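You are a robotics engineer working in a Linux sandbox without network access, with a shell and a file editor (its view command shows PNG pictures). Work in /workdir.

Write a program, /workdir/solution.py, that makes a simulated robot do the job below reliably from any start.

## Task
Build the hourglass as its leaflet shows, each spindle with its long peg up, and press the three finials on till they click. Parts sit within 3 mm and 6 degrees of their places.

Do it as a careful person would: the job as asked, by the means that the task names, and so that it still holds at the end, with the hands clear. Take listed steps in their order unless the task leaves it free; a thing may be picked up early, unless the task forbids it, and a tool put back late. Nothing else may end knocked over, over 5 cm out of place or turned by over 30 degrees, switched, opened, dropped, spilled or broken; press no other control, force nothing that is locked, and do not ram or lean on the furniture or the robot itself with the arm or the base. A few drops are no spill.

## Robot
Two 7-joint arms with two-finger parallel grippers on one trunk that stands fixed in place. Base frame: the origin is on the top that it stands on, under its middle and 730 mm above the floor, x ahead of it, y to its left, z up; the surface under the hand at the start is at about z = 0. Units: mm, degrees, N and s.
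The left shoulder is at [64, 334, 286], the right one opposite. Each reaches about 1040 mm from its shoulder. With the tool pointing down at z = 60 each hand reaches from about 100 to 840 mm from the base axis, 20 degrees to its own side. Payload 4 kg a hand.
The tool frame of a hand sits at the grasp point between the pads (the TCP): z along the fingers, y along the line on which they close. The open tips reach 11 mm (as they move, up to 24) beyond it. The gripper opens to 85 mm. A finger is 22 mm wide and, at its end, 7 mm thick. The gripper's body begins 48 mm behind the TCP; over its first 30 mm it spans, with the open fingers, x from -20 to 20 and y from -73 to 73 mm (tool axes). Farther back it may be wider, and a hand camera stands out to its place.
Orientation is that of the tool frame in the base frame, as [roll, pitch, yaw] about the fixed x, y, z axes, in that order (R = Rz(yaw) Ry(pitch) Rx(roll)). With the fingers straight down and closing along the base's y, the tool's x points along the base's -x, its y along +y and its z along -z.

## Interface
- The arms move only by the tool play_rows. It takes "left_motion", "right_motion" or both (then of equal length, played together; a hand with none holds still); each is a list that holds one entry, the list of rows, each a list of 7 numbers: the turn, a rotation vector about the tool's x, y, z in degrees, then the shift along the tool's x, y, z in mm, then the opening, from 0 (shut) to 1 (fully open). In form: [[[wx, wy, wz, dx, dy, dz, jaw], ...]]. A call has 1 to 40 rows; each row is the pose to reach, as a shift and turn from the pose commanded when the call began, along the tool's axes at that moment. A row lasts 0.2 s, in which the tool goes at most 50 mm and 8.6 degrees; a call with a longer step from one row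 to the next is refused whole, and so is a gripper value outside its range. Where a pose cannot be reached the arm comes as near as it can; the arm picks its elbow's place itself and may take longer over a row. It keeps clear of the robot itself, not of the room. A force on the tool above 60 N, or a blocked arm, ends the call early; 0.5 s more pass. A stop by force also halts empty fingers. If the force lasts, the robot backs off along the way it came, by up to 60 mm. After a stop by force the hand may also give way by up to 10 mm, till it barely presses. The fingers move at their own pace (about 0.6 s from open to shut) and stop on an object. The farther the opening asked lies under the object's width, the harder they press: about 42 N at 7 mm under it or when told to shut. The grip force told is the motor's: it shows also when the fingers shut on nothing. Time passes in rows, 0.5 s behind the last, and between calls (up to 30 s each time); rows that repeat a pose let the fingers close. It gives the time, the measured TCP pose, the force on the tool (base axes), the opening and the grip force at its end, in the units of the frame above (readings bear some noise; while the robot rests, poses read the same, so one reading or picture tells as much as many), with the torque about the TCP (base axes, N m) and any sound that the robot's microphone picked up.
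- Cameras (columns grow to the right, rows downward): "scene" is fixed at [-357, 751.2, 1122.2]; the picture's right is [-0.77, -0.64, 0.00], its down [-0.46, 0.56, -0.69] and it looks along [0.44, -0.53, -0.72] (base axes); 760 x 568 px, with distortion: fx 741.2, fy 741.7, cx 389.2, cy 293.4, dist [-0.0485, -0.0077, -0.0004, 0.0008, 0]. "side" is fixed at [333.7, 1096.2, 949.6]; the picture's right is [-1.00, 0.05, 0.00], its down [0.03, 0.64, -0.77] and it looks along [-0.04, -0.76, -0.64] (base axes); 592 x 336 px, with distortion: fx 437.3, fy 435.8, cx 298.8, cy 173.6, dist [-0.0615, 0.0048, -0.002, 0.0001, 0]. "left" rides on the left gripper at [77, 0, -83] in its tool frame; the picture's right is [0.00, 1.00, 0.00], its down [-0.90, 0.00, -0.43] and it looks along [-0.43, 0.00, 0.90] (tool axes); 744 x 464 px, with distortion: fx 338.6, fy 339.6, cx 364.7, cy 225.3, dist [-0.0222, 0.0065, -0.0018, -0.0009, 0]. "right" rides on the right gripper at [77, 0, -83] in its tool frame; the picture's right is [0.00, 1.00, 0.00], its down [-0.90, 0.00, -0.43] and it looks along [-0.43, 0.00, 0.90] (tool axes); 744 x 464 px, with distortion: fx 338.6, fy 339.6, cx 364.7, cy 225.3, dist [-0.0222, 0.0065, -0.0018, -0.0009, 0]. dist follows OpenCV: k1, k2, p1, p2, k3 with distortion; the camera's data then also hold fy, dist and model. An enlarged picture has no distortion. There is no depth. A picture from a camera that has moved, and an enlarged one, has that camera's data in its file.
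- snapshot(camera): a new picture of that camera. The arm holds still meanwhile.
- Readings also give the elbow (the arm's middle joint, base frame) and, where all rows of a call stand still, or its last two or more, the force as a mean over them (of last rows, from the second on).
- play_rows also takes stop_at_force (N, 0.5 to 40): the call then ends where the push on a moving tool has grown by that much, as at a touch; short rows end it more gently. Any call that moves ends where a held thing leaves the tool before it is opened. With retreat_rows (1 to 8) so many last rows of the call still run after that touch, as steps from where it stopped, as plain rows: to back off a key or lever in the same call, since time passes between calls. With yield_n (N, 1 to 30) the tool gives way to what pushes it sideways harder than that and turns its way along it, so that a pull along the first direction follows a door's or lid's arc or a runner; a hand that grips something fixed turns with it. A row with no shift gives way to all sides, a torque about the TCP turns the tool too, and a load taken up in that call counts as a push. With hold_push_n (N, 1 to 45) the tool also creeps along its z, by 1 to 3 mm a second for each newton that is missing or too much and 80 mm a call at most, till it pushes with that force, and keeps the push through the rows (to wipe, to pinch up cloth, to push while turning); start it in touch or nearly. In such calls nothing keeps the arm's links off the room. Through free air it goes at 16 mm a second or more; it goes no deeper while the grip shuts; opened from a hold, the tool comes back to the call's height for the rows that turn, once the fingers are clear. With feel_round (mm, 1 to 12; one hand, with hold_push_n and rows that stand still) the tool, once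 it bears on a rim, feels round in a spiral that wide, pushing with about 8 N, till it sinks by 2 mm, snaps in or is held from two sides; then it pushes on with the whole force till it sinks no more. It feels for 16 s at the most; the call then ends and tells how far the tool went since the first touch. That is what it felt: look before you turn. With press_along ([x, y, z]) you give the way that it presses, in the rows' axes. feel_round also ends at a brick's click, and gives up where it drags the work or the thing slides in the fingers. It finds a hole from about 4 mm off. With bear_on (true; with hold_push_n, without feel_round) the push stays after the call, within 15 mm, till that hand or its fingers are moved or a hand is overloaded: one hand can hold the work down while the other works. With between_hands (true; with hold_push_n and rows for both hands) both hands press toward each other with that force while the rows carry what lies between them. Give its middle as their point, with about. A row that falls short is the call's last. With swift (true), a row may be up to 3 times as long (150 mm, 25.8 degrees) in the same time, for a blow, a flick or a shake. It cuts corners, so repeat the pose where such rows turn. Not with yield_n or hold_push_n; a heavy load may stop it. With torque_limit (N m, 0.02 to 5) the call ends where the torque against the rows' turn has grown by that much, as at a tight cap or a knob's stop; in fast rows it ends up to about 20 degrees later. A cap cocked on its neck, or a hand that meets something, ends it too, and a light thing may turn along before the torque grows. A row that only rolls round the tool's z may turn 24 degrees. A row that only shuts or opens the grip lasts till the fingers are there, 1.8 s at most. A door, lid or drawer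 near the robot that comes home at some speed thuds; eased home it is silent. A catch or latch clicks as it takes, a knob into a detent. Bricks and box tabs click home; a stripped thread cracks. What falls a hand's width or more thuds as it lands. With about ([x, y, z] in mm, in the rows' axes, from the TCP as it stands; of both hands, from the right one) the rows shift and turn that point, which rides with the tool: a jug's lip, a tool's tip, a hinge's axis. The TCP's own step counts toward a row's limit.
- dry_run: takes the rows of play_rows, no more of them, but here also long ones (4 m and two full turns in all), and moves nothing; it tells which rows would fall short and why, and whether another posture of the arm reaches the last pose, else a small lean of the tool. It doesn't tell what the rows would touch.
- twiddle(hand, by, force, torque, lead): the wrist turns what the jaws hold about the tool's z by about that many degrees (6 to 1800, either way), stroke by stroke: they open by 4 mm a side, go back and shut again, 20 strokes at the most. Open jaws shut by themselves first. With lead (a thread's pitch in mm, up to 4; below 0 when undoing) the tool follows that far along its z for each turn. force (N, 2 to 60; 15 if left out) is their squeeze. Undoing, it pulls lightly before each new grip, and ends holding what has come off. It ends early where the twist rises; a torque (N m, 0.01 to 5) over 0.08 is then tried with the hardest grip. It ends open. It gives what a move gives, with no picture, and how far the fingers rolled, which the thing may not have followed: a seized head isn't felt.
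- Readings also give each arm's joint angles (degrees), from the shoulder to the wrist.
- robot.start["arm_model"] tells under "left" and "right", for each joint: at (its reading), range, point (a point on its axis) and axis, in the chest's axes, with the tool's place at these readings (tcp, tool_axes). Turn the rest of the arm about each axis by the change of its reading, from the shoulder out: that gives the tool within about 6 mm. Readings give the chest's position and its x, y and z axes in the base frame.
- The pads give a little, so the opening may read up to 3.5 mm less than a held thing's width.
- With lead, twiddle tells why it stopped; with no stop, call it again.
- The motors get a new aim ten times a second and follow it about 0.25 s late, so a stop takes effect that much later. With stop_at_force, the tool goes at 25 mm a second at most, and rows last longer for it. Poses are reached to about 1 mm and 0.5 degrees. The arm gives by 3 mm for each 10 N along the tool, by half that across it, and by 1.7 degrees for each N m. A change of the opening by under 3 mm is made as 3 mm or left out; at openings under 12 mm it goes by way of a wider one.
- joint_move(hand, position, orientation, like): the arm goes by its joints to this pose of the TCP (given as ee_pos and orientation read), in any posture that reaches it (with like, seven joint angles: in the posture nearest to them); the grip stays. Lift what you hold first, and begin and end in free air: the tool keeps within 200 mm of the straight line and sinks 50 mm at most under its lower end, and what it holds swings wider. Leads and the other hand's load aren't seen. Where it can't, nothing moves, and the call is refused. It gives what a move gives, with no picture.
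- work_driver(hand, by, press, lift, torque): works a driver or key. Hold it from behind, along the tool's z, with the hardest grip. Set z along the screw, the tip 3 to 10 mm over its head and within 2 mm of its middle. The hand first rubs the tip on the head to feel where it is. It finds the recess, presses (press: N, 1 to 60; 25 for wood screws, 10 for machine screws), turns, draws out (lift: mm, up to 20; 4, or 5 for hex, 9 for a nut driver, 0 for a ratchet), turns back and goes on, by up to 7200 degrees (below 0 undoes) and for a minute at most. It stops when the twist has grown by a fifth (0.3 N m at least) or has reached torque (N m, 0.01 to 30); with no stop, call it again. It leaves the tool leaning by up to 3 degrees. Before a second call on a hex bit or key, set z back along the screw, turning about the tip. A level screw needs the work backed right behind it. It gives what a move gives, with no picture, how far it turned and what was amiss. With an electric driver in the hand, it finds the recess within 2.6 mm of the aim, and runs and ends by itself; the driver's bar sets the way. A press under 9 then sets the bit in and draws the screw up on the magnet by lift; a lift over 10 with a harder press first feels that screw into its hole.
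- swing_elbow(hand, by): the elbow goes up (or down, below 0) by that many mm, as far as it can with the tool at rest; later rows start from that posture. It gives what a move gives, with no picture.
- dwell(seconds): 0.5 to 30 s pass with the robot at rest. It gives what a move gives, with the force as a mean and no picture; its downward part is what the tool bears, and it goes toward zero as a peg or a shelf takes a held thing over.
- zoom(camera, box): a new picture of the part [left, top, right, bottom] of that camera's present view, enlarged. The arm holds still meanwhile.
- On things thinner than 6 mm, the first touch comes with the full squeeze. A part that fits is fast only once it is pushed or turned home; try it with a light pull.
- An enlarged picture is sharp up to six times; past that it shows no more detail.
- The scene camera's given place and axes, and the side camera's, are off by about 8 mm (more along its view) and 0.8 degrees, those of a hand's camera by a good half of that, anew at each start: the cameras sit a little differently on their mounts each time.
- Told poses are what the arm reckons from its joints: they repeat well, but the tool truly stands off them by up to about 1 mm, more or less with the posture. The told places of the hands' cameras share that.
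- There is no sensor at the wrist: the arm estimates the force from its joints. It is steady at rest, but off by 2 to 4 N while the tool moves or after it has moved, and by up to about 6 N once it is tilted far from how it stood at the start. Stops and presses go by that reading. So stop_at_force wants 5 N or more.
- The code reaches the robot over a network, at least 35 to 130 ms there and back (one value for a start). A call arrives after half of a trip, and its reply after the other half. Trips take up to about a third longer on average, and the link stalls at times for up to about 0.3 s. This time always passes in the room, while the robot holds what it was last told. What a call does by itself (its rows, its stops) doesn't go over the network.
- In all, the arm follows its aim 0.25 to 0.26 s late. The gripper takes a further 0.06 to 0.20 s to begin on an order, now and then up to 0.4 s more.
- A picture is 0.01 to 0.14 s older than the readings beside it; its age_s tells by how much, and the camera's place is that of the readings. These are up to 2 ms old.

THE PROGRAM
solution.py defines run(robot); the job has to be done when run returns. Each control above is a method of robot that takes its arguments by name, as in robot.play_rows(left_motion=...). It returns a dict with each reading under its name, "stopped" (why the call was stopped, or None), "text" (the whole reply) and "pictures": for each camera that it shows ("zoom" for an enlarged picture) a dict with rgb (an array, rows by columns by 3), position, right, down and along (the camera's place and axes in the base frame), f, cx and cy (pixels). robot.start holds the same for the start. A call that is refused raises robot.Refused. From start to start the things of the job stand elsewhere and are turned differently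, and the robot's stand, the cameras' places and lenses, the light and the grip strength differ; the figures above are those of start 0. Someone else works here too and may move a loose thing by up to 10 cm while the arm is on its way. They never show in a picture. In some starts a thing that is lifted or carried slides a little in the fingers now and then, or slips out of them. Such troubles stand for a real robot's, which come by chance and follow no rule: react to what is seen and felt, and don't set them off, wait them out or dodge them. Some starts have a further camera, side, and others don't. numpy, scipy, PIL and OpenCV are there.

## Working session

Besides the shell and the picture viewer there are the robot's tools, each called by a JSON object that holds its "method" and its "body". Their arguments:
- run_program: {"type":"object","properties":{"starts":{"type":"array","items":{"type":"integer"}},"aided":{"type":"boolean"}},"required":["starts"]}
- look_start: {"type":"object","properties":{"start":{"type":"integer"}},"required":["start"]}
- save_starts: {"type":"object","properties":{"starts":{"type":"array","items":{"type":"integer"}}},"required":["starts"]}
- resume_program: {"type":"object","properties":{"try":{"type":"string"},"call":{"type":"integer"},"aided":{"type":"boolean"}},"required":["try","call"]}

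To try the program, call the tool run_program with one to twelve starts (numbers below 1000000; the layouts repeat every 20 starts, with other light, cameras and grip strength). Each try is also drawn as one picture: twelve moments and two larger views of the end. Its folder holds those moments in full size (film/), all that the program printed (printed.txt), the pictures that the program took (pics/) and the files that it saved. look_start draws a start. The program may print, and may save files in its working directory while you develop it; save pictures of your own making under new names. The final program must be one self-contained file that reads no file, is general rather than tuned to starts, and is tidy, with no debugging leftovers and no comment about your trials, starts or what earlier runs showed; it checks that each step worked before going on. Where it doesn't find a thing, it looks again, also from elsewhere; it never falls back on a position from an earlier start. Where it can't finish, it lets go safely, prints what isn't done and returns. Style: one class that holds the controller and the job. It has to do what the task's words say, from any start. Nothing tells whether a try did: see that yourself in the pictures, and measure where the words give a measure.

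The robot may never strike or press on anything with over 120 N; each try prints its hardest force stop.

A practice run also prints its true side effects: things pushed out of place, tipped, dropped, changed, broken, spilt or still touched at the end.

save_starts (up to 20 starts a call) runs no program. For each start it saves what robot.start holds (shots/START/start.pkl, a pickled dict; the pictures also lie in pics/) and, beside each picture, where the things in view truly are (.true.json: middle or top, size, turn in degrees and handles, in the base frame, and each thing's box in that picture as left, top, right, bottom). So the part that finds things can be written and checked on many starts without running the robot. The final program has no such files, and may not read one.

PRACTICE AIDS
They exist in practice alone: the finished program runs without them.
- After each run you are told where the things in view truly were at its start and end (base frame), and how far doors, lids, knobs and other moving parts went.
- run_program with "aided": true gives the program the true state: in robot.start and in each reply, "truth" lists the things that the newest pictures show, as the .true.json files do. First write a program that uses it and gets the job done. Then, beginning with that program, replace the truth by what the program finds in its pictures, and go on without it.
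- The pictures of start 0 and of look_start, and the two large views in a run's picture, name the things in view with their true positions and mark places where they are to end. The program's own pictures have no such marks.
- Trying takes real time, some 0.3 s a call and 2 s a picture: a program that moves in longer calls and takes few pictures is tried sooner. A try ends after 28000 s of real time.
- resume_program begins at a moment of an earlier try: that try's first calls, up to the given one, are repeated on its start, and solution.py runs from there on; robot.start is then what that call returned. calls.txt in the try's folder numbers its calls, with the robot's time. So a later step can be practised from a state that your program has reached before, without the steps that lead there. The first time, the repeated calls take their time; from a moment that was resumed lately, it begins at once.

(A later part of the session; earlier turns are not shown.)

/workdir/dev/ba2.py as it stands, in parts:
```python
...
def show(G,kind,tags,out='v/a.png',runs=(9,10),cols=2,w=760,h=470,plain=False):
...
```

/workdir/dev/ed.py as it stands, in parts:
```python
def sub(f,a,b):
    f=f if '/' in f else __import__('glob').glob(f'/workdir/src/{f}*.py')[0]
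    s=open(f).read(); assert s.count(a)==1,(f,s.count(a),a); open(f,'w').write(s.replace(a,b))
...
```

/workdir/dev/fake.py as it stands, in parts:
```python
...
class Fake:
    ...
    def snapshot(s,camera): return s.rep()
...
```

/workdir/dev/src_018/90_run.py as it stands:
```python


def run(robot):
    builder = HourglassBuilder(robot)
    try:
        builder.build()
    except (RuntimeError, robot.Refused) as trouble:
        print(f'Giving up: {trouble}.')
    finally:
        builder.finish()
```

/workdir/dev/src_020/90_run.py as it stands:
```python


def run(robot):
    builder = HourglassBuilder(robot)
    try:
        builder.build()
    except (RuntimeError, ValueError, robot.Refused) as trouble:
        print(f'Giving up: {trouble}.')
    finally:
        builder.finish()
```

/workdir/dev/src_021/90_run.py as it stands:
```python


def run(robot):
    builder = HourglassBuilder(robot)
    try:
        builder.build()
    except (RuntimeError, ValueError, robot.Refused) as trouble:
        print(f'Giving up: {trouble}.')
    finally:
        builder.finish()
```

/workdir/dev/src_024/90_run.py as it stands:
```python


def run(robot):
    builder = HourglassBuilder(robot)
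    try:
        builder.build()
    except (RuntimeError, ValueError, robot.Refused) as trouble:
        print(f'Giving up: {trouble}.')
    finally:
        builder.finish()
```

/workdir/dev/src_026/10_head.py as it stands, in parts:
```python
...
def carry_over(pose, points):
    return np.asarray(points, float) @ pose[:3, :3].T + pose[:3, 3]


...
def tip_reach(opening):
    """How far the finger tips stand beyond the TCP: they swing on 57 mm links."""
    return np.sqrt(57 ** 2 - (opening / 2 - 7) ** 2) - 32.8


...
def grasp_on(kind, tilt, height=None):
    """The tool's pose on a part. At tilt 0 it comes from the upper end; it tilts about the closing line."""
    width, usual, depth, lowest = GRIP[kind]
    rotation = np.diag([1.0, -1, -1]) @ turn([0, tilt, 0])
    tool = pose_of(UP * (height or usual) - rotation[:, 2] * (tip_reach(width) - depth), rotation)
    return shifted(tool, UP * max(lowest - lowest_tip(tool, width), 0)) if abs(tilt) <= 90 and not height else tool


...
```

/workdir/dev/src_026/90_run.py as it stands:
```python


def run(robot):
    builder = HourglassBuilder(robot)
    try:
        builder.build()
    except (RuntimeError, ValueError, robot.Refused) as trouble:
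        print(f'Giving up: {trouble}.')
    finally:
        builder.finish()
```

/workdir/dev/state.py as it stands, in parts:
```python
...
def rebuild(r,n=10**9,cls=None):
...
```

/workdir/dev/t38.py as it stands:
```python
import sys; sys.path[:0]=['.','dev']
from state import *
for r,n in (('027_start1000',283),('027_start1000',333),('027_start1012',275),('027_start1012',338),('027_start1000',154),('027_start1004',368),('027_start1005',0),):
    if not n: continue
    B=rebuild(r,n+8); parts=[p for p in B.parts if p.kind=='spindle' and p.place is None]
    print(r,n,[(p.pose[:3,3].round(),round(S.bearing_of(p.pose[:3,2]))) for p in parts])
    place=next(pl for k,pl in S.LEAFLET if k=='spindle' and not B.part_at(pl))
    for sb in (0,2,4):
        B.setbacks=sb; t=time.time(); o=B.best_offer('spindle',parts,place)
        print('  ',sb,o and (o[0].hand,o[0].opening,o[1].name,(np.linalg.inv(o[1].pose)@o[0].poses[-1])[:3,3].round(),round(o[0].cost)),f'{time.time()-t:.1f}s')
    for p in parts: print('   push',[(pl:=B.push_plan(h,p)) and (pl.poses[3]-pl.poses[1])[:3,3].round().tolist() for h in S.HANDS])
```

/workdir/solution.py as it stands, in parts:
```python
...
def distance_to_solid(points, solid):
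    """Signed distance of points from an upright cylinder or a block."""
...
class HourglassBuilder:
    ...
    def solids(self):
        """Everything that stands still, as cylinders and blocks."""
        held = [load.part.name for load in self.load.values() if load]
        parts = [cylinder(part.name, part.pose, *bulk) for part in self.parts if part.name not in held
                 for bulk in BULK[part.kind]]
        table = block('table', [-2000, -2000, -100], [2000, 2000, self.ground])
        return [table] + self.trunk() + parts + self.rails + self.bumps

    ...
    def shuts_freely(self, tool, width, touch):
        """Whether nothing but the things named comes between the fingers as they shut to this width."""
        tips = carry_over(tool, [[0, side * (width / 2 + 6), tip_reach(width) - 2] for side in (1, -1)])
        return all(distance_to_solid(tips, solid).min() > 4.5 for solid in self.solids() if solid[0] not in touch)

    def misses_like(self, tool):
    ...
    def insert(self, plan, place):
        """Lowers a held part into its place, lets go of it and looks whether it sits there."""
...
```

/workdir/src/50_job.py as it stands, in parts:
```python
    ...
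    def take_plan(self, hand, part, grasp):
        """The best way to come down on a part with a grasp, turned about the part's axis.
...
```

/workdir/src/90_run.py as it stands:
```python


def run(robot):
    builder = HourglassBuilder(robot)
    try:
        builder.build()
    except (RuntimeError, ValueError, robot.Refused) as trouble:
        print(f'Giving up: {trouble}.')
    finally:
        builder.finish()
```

```bash
cd /workdir; cat > /tmp/e4.py <<'EOF'
import sys; sys.path.insert(0,'/workdir/dev')
from ed import *
sub('50','''        return all(distance_to_solid(tips, solid).min() > 4.5 for solid in self.solids() if solid[0] not in touch)
''','''        least = 4.5 - min(self.setbacks, 6) / 2
        return all(distance_to_solid(tips, solid).min() > least for solid in self.solids() if solid[0] not in touch)
''')
EOF
python /tmp/e4.py; dev/build.sh src/90_run.py; awk 'length>120' solution.py; sed -i 's/for sb in (0,2,4)/for sb in (0,2,3,4,6)/' dev/t38.py; python dev/t38.py | grep -v push | head -32
```

```text
027_start1000 283 [(array([450., 274.,  21.]), -32), (array([462., 247.,  22.]), 151)]
   0 None 0.8s
   2 None 0.4s
   3 None 0.5s
   4 None 0.9s
   6 ('left', 23.5, 'spindle 12', array([-14.,  -4., -62.]), 164) 1.2s
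027_start1000 333 [(array([500., 360.,  21.]), -30)]
   0 ('left', 35.5, 'spindle 12', array([-17.,   0.,  -8.]), 46) 0.9s
   2 ('left', 35.5, 'spindle 12', array([-18.,   1.,  -8.]), 65) 0.9s
   3 ('left', 35.5, 'spindle 12', array([-20.,  -4.,  -8.]), 76) 0.8s
   4 ('left', 35.5, 'spindle 12', array([-18.,  -1.,  -8.]), 65) 0.7s
   6 ('left', 35.5, 'spindle 12', array([-17.,   0.,  -8.]), 57) 1.1s
027_start1012 275 [(array([197.,  25.,  21.]), 35), (array([238.,  29.,  21.]), -147)]
   0 None 2.3s
   2 ('left', 23.5, 'spindle 13', array([-19.,  -2., -62.]), 101) 1.7s
   3 ('left', 23.5, 'spindle 13', array([-17.,   0., -62.]), 89) 2.0s
   4 ('left', 23.5, 'spindle 13', array([-18.,  -1., -62.]), 109) 2.1s
   6 ('right', 35.5, 'spindle 13', array([-20.,   4., -62.]), 188) 6.1s
027_start1012 338 [(array([194., 106.,  21.]), -148), (array([151., 107.,  21.]), 33)]
   0 None 7.2s
   2 ('right', 23.5, 'spindle 12', array([-19.,  -2.,  -7.]), 120) 0.9s
   3 ('left', 23.5, 'spindle 13', array([-20.,  -3.,  -8.]), 117) 3.6s
   4 ('right', 23.5, 'spindle 12', array([-18.,  -1.,  -7.]), 131) 3.2s
   6 ('right', 23.5, 'spindle 12', array([-17.,   0.,  -8.]), 100) 6.9s
027_start1000 154 [(array([423., 231.,  21.]), -32), (array([450., 274.,  21.]), -32), (array([440., 251.,  21.]), 148)]
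   0 None 7.4s
   2 ('left', 23.5, 'spindle 5', array([-18.,   1.,  -7.]), 96) 2.0s
   3 ('right', 23.5, 'spindle 5', array([-17.,  -0.,  -7.]), 97) 3.0s
   4 ('left', 23.5, 'spindle 6', array([-18.,  -1.,  -8.]), 121) 2.3s
   6 ('left', 23.5, 'spindle 6', array([-17.,  -0.,  -8.]), 72) 3.0s
027_start1004 368 [(array([739., 216.,   9.]), -88)]
   0 None 4.2s
```

```bash
cd /workdir; cat > /tmp/q2.py <<'EOF'
import sys; sys.path[:0]=['.','dev']
from state import *
B=rebuild('027_start1000',291); parts=[p for p in B.parts if p.kind=='spindle' and p.place is None]
p=parts[0]; osf=B.shuts_freely
def sf(t,w,touch):
    r=osf(t,w,touch); tips=S.carry_over(t,[[0,s*(w/2+6),S.tip_reach(w)-2] for s in (1,-1)])
    print('   ',round(t[2,1],2),w,r,sorted((round(float(S.distance_to_solid(tips,so).min()),1),so[0]) for so in B.solids() if so[0] not in touch)[:2]); return r
B.shuts_freely=sf
for B.setbacks in (3,4):
  for side in (1,):
    print(B.take_plan('left',p,S.grasp_on('spindle',90*side,87)) is not None)
EOF
python /tmp/q2.py
```

```text
    0.26 9.8 False [(-5.7, 'spindle 12'), (-1.7, 'spindle 12')]
    0.0 9.8 False [(0.4, 'spindle 12'), (4.4, 'spindle 12')]
    -0.26 9.8 False [(1.2, 'spindle 12'), (5.2, 'spindle 12')]
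False
    0.17 9.8 False [(-3.8, 'spindle 12'), (0.2, 'spindle 12')]
    -0.09 9.8 False [(0.5, 'spindle 12'), (4.5, 'spindle 12')]
False
```

```bash
cd /workdir; dev/build.sh src/90_run.py; cp -r src dev/src_028; python -c "import ast;ast.parse(open('solution.py').read())"; wc -l solution.py; grep -n "print(" solution.py
```

```text
1860 solution.py
1829:                print(f'Setback: {setback}.')
1850:        print('Not done: ' + ', '.join(self.undone()) + '.' if self.undone() else 'The hourglass is built.')
1858:        print(f'Giving up: {trouble}.')
```

{"method": "run_program", "body": {"starts": [97,98,99,100,101,102,103,104,105,106,107,108]}}

```text
start 97: the program ran to its end; ended at 880 s after 412 calls; force stops 0; side effects: none; picture: runs/028_start97/film.png
truly, at the start (base frame, mm): hourglass foot middle [263.0, -122.0, 11.0], turned 23.0 degrees; cork seat middle [239.0, -317.0, 7.0], turned 103.0 degrees; sand glass middle [401.0, -112.0, 72.0], turned 53.0 degrees; knobbed hourglass top middle [379.0, -338.0, 16.0], turned -120.0 degrees; turned spindle middle [485.0, 305.0, 21.0], turned -79.0 degrees; turned spindle middle [494.0, 256.0, 21.0], turned -79.0 degrees; turned spindle middle [504.0, 207.0, 21.0], turned -79.0 degrees; acorn finial middle [300.0, 152.0, 13.0], turned -136.0 degrees; acorn finial middle [274.0, 32.0, 13.0], turned -98.0 degrees; acorn finial middle [391.0, -26.0, 13.0], turned 23.0 degrees; hourglass leaflet middle [584.0, -260.0, 133.0], turned -90.0 degrees; spindle cradle middle [487.0, 254.0, 9.0], turned -79.0 degrees
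truly, at the end (base frame, mm): hourglass foot middle [262.0, -122.0, 11.0], turned 23.0 degrees; cork seat middle [263.0, -121.0, 24.0], turned 138.0 degrees; sand glass middle [263.0, -121.0, 94.0], turned 28.0 degrees; knobbed hourglass top middle [262.0, -122.0, 178.0], turned -97.0 degrees; turned spindle middle [307.0, -127.0, 100.0], turned -138.0 degrees; turned spindle middle [235.0, -158.0, 100.0], turned 52.0 degrees; turned spindle middle [245.0, -80.0, 100.0], turned -82.0 degrees; acorn finial middle [308.0, -127.0, 191.0], turned -84.0 degrees; acorn finial middle [245.0, -80.0, 191.0], turned -40.0 degrees; acorn finial middle [235.0, -158.0, 191.0], turned -157.0 degrees; spindle cradle middle [487.0, 255.0, 9.0], turned -79.0 degrees; hourglass leaflet middle [584.0, -260.0, 133.0], turned -90.0 degrees
Setback: the spindle has slipped out of the left hand.
The hourglass is built.

start 98: the program ran to its end; ended at 816 s after 387 calls; force stops 0; side effects: none; picture: runs/028_start98/film.png
truly, at the start (base frame, mm): hourglass foot middle [424.0, -44.0, 11.0], turned -80.0 degrees; cork seat middle [276.0, 70.0, 7.0], turned 162.0 degrees; sand glass middle [160.0, -313.0, 72.0], turned -79.0 degrees; knobbed hourglass top middle [291.0, -269.0, 16.0], turned -65.0 degrees; turned spindle middle [474.0, 177.0, 21.0], turned -80.0 degrees; turned spindle middle [483.0, 128.0, 21.0], turned -80.0 degrees; turned spindle middle [492.0, 79.0, 21.0], turned -80.0 degrees; acorn finial middle [341.0, 168.0, 13.0], turned 175.0 degrees; acorn finial middle [416.0, 279.0, 13.0], turned -174.0 degrees; acorn finial middle [208.0, 66.0, 13.0], turned 116.0 degrees; spindle cradle middle [475.0, 127.0, 9.0], turned -80.0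 degrees; hourglass leaflet middle [626.0, -268.0, 133.0], turned -88.0 degrees
truly, at the end (base frame, mm): hourglass foot middle [424.0, -44.0, 11.0], turned -80.0 degrees; cork seat middle [424.0, -44.0, 24.0], turned 146.0 degrees; sand glass middle [425.0, -44.0, 94.0], turned 28.0 degrees; knobbed hourglass top middle [424.0, -44.0, 178.0], turned 40.0 degrees; turned spindle middle [395.0, -10.0, 100.0], turned -65.0 degrees; turned spindle middle [408.0, -86.0, 100.0], turned -110.0 degrees; turned spindle middle [468.0, -36.0, 100.0], turned -170.0 degrees; acorn finial middle [408.0, -86.0, 191.0], turned -67.0 degrees; acorn finial middle [395.0, -10.0, 191.0], turned 160.0 degrees; acorn finial middle [468.0, -36.0, 191.0], turned -173.0 degrees
The hourglass is built.

start 99: the program ran to its end; ended at 805 s after 406 calls; force stops 0; side effects: none; picture: runs/028_start99/film.png
truly, at the start (base frame, mm): hourglass foot middle [417.0, -46.0, 11.0], turned -116.0 degrees; cork seat middle [216.0, -24.0, 7.0], turned -177.0 degrees; sand glass middle [352.0, -406.0, 72.0], turned -161.0 degrees; knobbed hourglass top middle [422.0, -260.0, 16.0], turned -13.0 degrees; turned spindle middle [458.0, 254.0, 21.0], turned -68.0 degrees; turned spindle middle [477.0, 207.0, 21.0], turned -68.0 degrees; turned spindle middle [495.0, 161.0, 21.0], turned -68.0 degrees; acorn finial middle [289.0, -87.0, 13.0], turned -166.0 degrees; acorn finial middle [228.0, -94.0, 13.0], turned 69.0 degrees; acorn finial middle [174.0, 114.0, 13.0], turned -127.0 degrees; hourglass leaflet middle [619.0, -269.0, 133.0], turned -91.0 degrees; spindle cradle middle [470.0, 205.0, 9.0], turned -68.0 degrees
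truly, at the end (base frame, mm): hourglass foot middle [417.0, -45.0, 11.0], turned -115.0 degrees; cork seat middle [417.0, -45.0, 24.0], turned -160.0 degrees; sand glass middle [417.0, -45.0, 94.0], turned 141.0 degrees; knobbed hourglass top middle [417.0, -45.0, 178.0], turned 5.0 degrees; turned spindle middle [380.0, -71.0, 100.0], turned 35.0 degrees; turned spindle middle [457.0, -65.0, 100.0], turned -24.0 degrees; turned spindle middle [413.0, -1.0, 100.0], turned -100.0 degrees; acorn finial middle [457.0, -65.0, 191.0], turned -75.0 degrees; acorn finial middle [413.0, -1.0, 191.0], turned -179.0 degrees; acorn finial middle [380.0, -71.0, 191.0], turned -13.0 degrees; hourglass leaflet middle [619.0, -269.0, 133.0], turned -91.0 degrees; turned bowl middle [435.0, 670.0, 28.0], turned -90.0 degrees
The hourglass is built.

start 100: the program ran to its end; ended at 802 s after 374 calls; force stops 0; side effects: none; picture: runs/028_start100/film.png
truly, at the start (base frame, mm): hourglass foot middle [153.0, -100.0, 11.0], turned -11.0 degrees; cork seat middle [288.0, -281.0, 7.0], turned 142.0 degrees; sand glass middle [206.0, -271.0, 72.0], turned -70.0 degrees; knobbed hourglass top middle [343.0, -102.0, 16.0], turned -147.0 degrees; turned spindle middle [456.0, 268.0, 21.0], turned -122.0 degrees; turned spindle middle [429.0, 225.0, 21.0], turned -122.0 degrees; turned spindle middle [403.0, 183.0, 21.0], turned -122.0 degrees; acorn finial middle [281.0, 355.0, 13.0], turned 73.0 degrees; acorn finial middle [305.0, 464.0, 13.0], turned -13.0 degrees; acorn finial middle [208.0, 9.0, 13.0], turned -36.0 degrees; spindle cradle middle [423.0, 229.0, 9.0], turned -122.0 degrees; hourglass leaflet middle [558.0, -257.0, 133.0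], turned -89.0 degrees
truly, at the end (base frame, mm): hourglass foot middle [153.0, -100.0, 11.0], turned -11.0 degrees; cork seat middle [153.0, -100.0, 24.0], turned -168.0 degrees; sand glass middle [153.0, -100.0, 94.0], turned -81.0 degrees; knobbed hourglass top middle [153.0, -100.0, 178.0], turned -131.0 degrees; turned spindle middle [161.0, -56.0, 100.0], turned -102.0 degrees; turned spindle middle [111.0, -115.0, 100.0], turned 18.0 degrees; turned spindle middle [187.0, -129.0, 100.0], turned 124.0 degrees; acorn finial middle [111.0, -115.0, 191.0], turned 107.0 degrees; acorn finial middle [187.0, -129.0, 191.0], turned -11.0 degrees; acorn finial middle [161.0, -56.0, 191.0], turned 23.0 degrees; hourglass leaflet middle [558.0, -257.0, 133.0], turned -89.0 degrees; spindle cradle middle [423.0, 229.0, 9.0], turned -122.0 degrees
The hourglass is built.

start 101: the program ran to its end; ended at 811 s after 372 calls; force stops 0; side effects: none; picture: runs/028_start101/film.png
truly, at the start (base frame, mm): hourglass foot middle [306.0, -104.0, 11.0], turned -72.0 degrees; cork seat middle [422.0, -34.0, 7.0], turned -101.0 degrees; sand glass middle [204.0, -306.0, 72.0], turned 153.0 degrees; knobbed hourglass top middle [364.0, -341.0, 16.0], turned 75.0 degrees; turned spindle middle [519.0, 166.0, 21.0], turned -113.0 degrees; turned spindle middle [500.0, 120.0, 21.0], turned -113.0 degrees; turned spindle middle [480.0, 74.0, 21.0], turned -113.0 degrees; acorn finial middle [481.0, -53.0, 13.0], turned -60.0 degrees; acorn finial middle [199.0, 375.0, 13.0], turned -94.0 degrees; acorn finial middle [446.0, 362.0, 13.0], turned -51.0 degrees; spindle cradle middle [493.0, 122.0, 9.0], turned -113.0 degrees; hourglass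 leaflet middle [623.0, -284.0, 133.0], turned -90.0 degrees
truly, at the end (base frame, mm): hourglass foot middle [306.0, -104.0, 11.0], turned -72.0 degrees; cork seat middle [306.0, -104.0, 24.0], turned -87.0 degrees; sand glass middle [306.0, -104.0, 94.0], turned 82.0 degrees; knobbed hourglass top middle [306.0, -104.0, 178.0], turned 49.0 degrees; turned spindle middle [272.0, -74.0, 100.0], turned -57.0 degrees; turned spindle middle [297.0, -148.0, 100.0], turned 77.0 degrees; turned spindle middle [349.0, -90.0, 100.0], turned 18.0 degrees; acorn finial middle [297.0, -148.0, 191.0], turned 5.0 degrees; acorn finial middle [349.0, -90.0, 191.0], turned -56.0 degrees; acorn finial middle [272.0, -74.0, 191.0], turned -130.0 degrees; hourglass leaflet middle [623.0, -284.0, 133.0], turned -90.0 degrees; centring plug middle [280.0, 675.0, 13.0], turned -90.0 degrees; turned bowl middle [435.0, 670.0, 28.0], turned -90.0 degrees
The hourglass is built.

start 102: the program ran to its end; ended at 849 s after 420 calls; force stops 0; side effects: none; picture: runs/028_start102/film.png
truly, at the start (base frame, mm): hourglass foot middle [465.0, 116.0, 11.0], turned 78.0 degrees; cork seat middle [291.0, 25.0, 7.0], turned -13.0 degrees; sand glass middle [262.0, -147.0, 72.0], turned 74.0 degrees; knobbed hourglass top middle [431.0, -211.0, 16.0], turned 104.0 degrees; turned spindle middle [369.0, 387.0, 21.0], turned -116.0 degrees; turned spindle middle [348.0, 342.0, 21.0], turned -116.0 degrees; turned spindle middle [326.0, 297.0, 21.0], turned -116.0 degrees; acorn finial middle [207.0, 174.0, 13.0], turned 89.0 degrees; acorn finial middle [288.0, 193.0, 13.0], turned -153.0 degrees; acorn finial middle [168.0, -12.0, 13.0], turned 103.0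 degrees; spindle cradle middle [341.0, 346.0, 9.0], turned -116.0 degrees; hourglass leaflet middle [634.0, -210.0, 133.0], turned -90.0 degrees; turned bowl middle [435.0, 720.0, 28.0], turned -90.0 degrees
truly, at the end (base frame, mm): hourglass foot middle [465.0, 116.0, 11.0], turned 78.0 degrees; cork seat middle [465.0, 117.0, 24.0], turned 12.0 degrees; sand glass middle [465.0, 117.0, 94.0], turned 101.0 degrees; knobbed hourglass top middle [465.0, 116.0, 178.0], turned 78.0 degrees; turned spindle middle [421.0, 126.0, 100.0], turned -28.0 degrees; turned spindle middle [495.0, 150.0, 100.0], turned 47.0 degrees; turned spindle middle [479.0, 74.0, 100.0], turned -72.0 degrees; acorn finial middle [421.0, 126.0, 191.0], turned 156.0 degrees; acorn finial middle [479.0, 74.0, 191.0], turned -20.0 degrees; acorn finial middle [495.0, 150.0, 191.0], turned -136.0 degrees; spindle cradle middle [341.0, 346.0, 9.0], turned -116.0 degrees; hourglass leaflet middle [634.0, -210.0, 133.0], turned -90.0 degrees
Setback: the top has slipped out of the right hand.
The hourglass is built.

start 103: the program ran to its end; ended at 893 s after 429 calls; force stops 0; side effects: none; picture: runs/028_start103/film.png
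truly, at the start (base frame, mm): hourglass foot middle [205.0, -24.0, 11.0], turned 137.0 degrees; cork seat middle [197.0, -178.0, 7.0], turned 154.0 degrees; sand glass middle [279.0, -215.0, 72.0], turned 57.0 degrees; knobbed hourglass top middle [207.0, -350.0, 16.0], turned -99.0 degrees; turned spindle middle [380.0, 317.0, 21.0], turned -93.0 degrees; turned spindle middle [377.0, 267.0, 21.0], turned -93.0 degrees; turned spindle middle [375.0, 217.0, 21.0], turned -93.0 degrees; acorn finial middle [437.0, 7.0, 13.0], turned 75.0 degrees; acorn finial middle [36.0, 217.0, 13.0], turned -124.0 degrees; acorn finial middle [251.0, 123.0, 13.0], turned 38.0 degrees; spindle cradle middle [370.0, 268.0, 9.0], turned -93.0 degrees; hourglass leaflet middle [521.0, -269.0, 133.0], turned -90.0 degrees; turned bowl middle [335.0, 670.0, 28.0], turned -90.0 degrees; chuck leaflet middle [534.0, 740.0, 133.0], turned -90.0 degrees; centring plug middle [180.0, 675.0, 13.0], turned -90.0 degrees
truly, at the end (base frame, mm): hourglass foot middle [205.0, -24.0, 11.0], turned 137.0 degrees; cork seat middle [205.0, -24.0, 24.0], turned 158.0 degrees; sand glass middle [205.0, -24.0, 94.0], turned -5.0 degrees; knobbed hourglass top middle [205.0, -24.0, 178.0], turned -103.0 degrees; turned spindle middle [192.0, 19.0, 100.0], turned 106.0 degrees; turned spindle middle [249.0, -34.0, 100.0], turned -29.0 degrees; turned spindle middle [174.0, -57.0, 100.0], turned 62.0 degrees; acorn finial middle [192.0, 19.0, 191.0], turned 58.0 degrees; acorn finial middle [174.0, -57.0, 191.0], turned -131.0 degrees; acorn finial middle [249.0, -34.0, 191.0], turned 3.0 degrees; hourglass leaflet middle [521.0, -269.0, 133.0], turned -90.0 degrees; spindle cradle middle [370.0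, 268.0, 9.0], turned -93.0 degrees
The hourglass is built.

start 104: the program ran to its end; ended at 806 s after 398 calls; force stops 0; side effects: none; picture: runs/028_start104/film.png
truly, at the start (base frame, mm): hourglass foot middle [488.0, 38.0, 11.0], turned 2.0 degrees; cork seat middle [253.0, -188.0, 7.0], turned 84.0 degrees; sand glass middle [307.0, -340.0, 72.0], turned -38.0 degrees; knobbed hourglass top middle [434.0, -114.0, 16.0], turned 175.0 degrees; turned spindle middle [410.0, 245.0, 21.0], turned -95.0 degrees; turned spindle middle [405.0, 195.0, 21.0], turned -95.0 degrees; turned spindle middle [401.0, 146.0, 21.0], turned -95.0 degrees; acorn finial middle [280.0, 14.0, 13.0], turned -150.0 degrees; acorn finial middle [238.0, 267.0, 13.0], turned 99.0 degrees; acorn finial middle [436.0, 364.0, 13.0], turned 111.0 degrees; spindle cradle middle [398.0, 196.0, 9.0], turned -95.0 degrees; hourglass leaflet middle [634.0, -310.0, 133.0], turned -90.0 degrees
truly, at the end (base frame, mm): hourglass foot middle [488.0, 38.0, 11.0], turned 2.0 degrees; cork seat middle [488.0, 38.0, 24.0], turned 121.0 degrees; sand glass middle [488.0, 38.0, 94.0], turned -30.0 degrees; knobbed hourglass top middle [489.0, 38.0, 178.0], turned -118.0 degrees; turned spindle middle [528.0, 17.0, 100.0], turned 167.0 degrees; turned spindle middle [487.0, 83.0, 100.0], turned -89.0 degrees; turned spindle middle [451.0, 14.0, 100.0], turned -148.0 degrees; acorn finial middle [528.0, 17.0, 191.0], turned -73.0 degrees; acorn finial middle [451.0, 14.0, 191.0], turned -14.0 degrees; acorn finial middle [487.0, 82.0, 191.0], turned 169.0 degrees; hourglass leaflet middle [634.0, -310.0, 133.0], turned -90.0 degrees; turned bowl middle [435.0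, 620.0, 28.0], turned -90.0 degrees
The hourglass is built.

start 105: the program ran to its end; ended at 836 s after 383 calls; force stops 0; side effects: none; picture: runs/028_start105/film.png
truly, at the start (base frame, mm): hourglass foot middle [387.0, -165.0, 11.0], turned 80.0 degrees; cork seat middle [215.0, 245.0, 7.0], turned 141.0 degrees; sand glass middle [398.0, 205.0, 72.0], turned -160.0 degrees; knobbed hourglass top middle [213.0, 61.0, 16.0], turned -45.0 degrees; turned spindle middle [280.0, 520.0, 21.0], turned -70.0 degrees; turned spindle middle [297.0, 474.0, 21.0], turned -70.0 degrees; turned spindle middle [314.0, 427.0, 21.0], turned -70.0 degrees; acorn finial middle [150.0, 390.0, 13.0], turned 72.0 degrees; acorn finial middle [546.0, 261.0, 13.0], turned 43.0 degrees; acorn finial middle [303.0, 276.0, 13.0], turned -47.0 degrees; hourglass leaflet middle [633.0, -5.0, 133.0], turned -90.0 degrees; spindle cradle middle [290.0, 471.0, 9.0], turned -70.0 degrees
truly, at the end (base frame, mm): hourglass foot middle [387.0, -165.0, 11.0], turned 80.0 degrees; cork seat middle [387.0, -165.0, 24.0], turned 74.0 degrees; sand glass middle [387.0, -165.0, 94.0], turned -98.0 degrees; knobbed hourglass top middle [387.0, -165.0, 178.0], turned -40.0 degrees; turned spindle middle [402.0, -207.0, 100.0], turned 124.0 degrees; turned spindle middle [416.0, -130.0, 100.0], turned -130.0 degrees; turned spindle middle [343.0, -157.0, 100.0], turned -10.0 degrees; acorn finial middle [416.0, -130.0, 191.0], turned 126.0 degrees; acorn finial middle [343.0, -157.0, 191.0], turned 52.0 degrees; acorn finial middle [402.0, -207.0, 191.0], turned 38.0 degrees; spindle cradle middle [290.0, 471.0, 9.0], turned -70.0 degrees
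truly, parts that move: window sash turns from 0 (shut) to 80 (open) degrees: 0 at the start, 0 to 0 on the way, 0 at the end
The hourglass is built.

start 106: the program ran to its end; ended at 1128 s after 468 calls; force stops 0; side effects: none; picture: runs/028_start106/film.png
truly, at the start (base frame, mm): hourglass foot middle [266.0, 196.0, 11.0], turned 27.0 degrees; cork seat middle [304.0, -381.0, 7.0], turned 133.0 degrees; sand glass middle [350.0, -48.0, 72.0], turned 164.0 degrees; knobbed hourglass top middle [205.0, -180.0, 16.0], turned -94.0 degrees; turned spindle middle [318.0, 438.0, 21.0], turned -81.0 degrees; turned spindle middle [326.0, 388.0, 21.0], turned -81.0 degrees; turned spindle middle [334.0, 339.0, 21.0], turned -81.0 degrees; acorn finial middle [539.0, 129.0, 13.0], turned 157.0 degrees; acorn finial middle [432.0, 117.0, 13.0], turned 107.0 degrees; acorn finial middle [123.0, 272.0, 13.0], turned -169.0 degrees; spindle cradle middle [318.0, 387.0, 9.0], turned -81.0 degrees; turned bowl middle [435.0, 770.0, 28.0], turned -90.0 degrees
truly, at the end (base frame, mm): hourglass foot middle [266.0, 196.0, 11.0], turned 27.0 degrees; cork seat middle [266.0, 196.0, 24.0], turned -175.0 degrees; sand glass middle [267.0, 196.0, 94.0], turned -139.0 degrees; knobbed hourglass top middle [266.0, 196.0, 178.0], turned -93.0 degrees; turned spindle middle [311.0, 193.0, 100.0], turned -170.0 degrees; turned spindle middle [241.0, 158.0, 100.0], turned 56.0 degrees; turned spindle middle [246.0, 236.0, 100.0], turned 117.0 degrees; acorn finial middle [246.0, 236.0, 191.0], turned -73.0 degrees; acorn finial middle [311.0, 193.0, 191.0], turned -125.0 degrees; acorn finial middle [241.0, 158.0, 191.0], turned -173.0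 degrees; hourglass leaflet middle [590.0, -221.0, 133.0], turned -85.0 degrees; spindle cradle middle [318.0, 387.0, 9.0], turned -81.0 degrees
Setback: the glass has slipped out of the right hand.
Setback: the right arm was blocked.
Setback: the glass has slipped out of the right hand.
Setback: the left hand has missed the finial.
Setback: neither hand can get at the finial.
Setback: neither hand can get at the finial.
The hourglass is built.

start 107: the program ran to its end; ended at 802 s after 395 calls; force stops 0; side effects: none; picture: runs/028_start107/film.png
truly, at the start (base frame, mm): hourglass foot middle [308.0, -227.0, 11.0], turned 179.0 degrees; cork seat middle [521.0, -116.0, 7.0], turned 120.0 degrees; sand glass middle [186.0, -349.0, 72.0], turned -43.0 degrees; knobbed hourglass top middle [401.0, -61.0, 16.0], turned -102.0 degrees; turned spindle middle [490.0, 156.0, 21.0], turned -82.0 degrees; turned spindle middle [497.0, 106.0, 21.0], turned -82.0 degrees; turned spindle middle [503.0, 57.0, 21.0], turned -82.0 degrees; acorn finial middle [190.0, -122.0, 13.0], turned 139.0 degrees; acorn finial middle [268.0, 281.0, 13.0], turned 174.0 degrees; acorn finial middle [131.0, -130.0, 13.0], turned 91.0 degrees; hourglass leaflet middle [564.0, -466.0, 133.0], turned -89.0 degrees; spindle cradle middle [489.0, 105.0, 9.0], turned -82.0 degrees
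truly, at the end (base frame, mm): hourglass foot middle [308.0, -227.0, 11.0], turned 179.0 degrees; cork seat middle [308.0, -228.0, 24.0], turned 101.0 degrees; sand glass middle [309.0, -228.0, 94.0], turned -7.0 degrees; knobbed hourglass top middle [308.0, -227.0, 178.0], turned 179.0 degrees; turned spindle middle [270.0, -204.0, 100.0], turned -31.0 degrees; turned spindle middle [348.0, -206.0, 100.0], turned -136.0 degrees; turned spindle middle [308.0, -272.0, 100.0], turned -92.0 degrees; acorn finial middle [270.0, -204.0, 191.0], turned 118.0 degrees; acorn finial middle [347.0, -205.0, 191.0], turned -134.0 degrees; acorn finial middle [308.0, -273.0, 191.0], turned -153.0 degrees; hourglass leaflet middle [564.0, -466.0, 133.0], turned -89.0 degrees; turned bowl middle [435.0, 570.0, 28.0], turned -90.0 degrees; chuck leaflet middle [634.0, 640.0, 133.0], turned -90.0 degrees
truly, parts that move: window sash turns from 0 (shut) to 80 (open) degrees: 0 at the start, 0 to 0 on the way, 0 at the end
The hourglass is built.

start 108: the program ran to its end; ended at 850 s after 395 calls; force stops 0; side effects: none; picture: runs/028_start108/film.png
truly, at the start (base frame, mm): hourglass foot middle [260.0, -236.0, 11.0], turned 67.0 degrees; cork seat middle [487.0, -458.0, 7.0], turned 135.0 degrees; sand glass middle [399.0, -136.0, 72.0], turned 99.0 degrees; knobbed hourglass top middle [333.0, -409.0, 16.0], turned 127.0 degrees; turned spindle middle [303.0, 222.0, 21.0], turned -72.0 degrees; turned spindle middle [318.0, 174.0, 21.0], turned -72.0 degrees; turned spindle middle [333.0, 126.0, 21.0], turned -72.0 degrees; acorn finial middle [284.0, -13.0, 13.0], turned -178.0 degrees; acorn finial middle [116.0, -117.0, 13.0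], turned 88.0 degrees; acorn finial middle [60.0, 89.0, 13.0], turned -65.0 degrees; spindle cradle middle [310.0, 172.0, 9.0], turned -72.0 degrees; hourglass leaflet middle [637.0, -81.0, 133.0], turned -38.0 degrees
truly, at the end (base frame, mm): hourglass foot middle [260.0, -236.0, 11.0], turned 67.0 degrees; cork seat middle [260.0, -236.0, 24.0], turned 76.0 degrees; sand glass middle [261.0, -236.0, 94.0], turned 14.0 degrees; knobbed hourglass top middle [260.0, -236.0, 178.0], turned 67.0 degrees; turned spindle middle [219.0, -218.0, 100.0], turned 156.0 degrees; turned spindle middle [296.0, -209.0, 100.0], turned -143.0 degrees; turned spindle middle [265.0, -281.0, 100.0], turned -99.0 degrees; acorn finial middle [265.0, -281.0, 191.0], turned -34.0 degrees; acorn finial middle [296.0, -209.0, 191.0], turned 99.0 degrees; acorn finial middle [219.0, -218.0, 191.0], turned 38.0 degrees; spindle cradle middle [310.0, 172.0, 9.0], turned -73.0 degrees
Setback: the left hand has missed the finial.
The hourglass is built.
```

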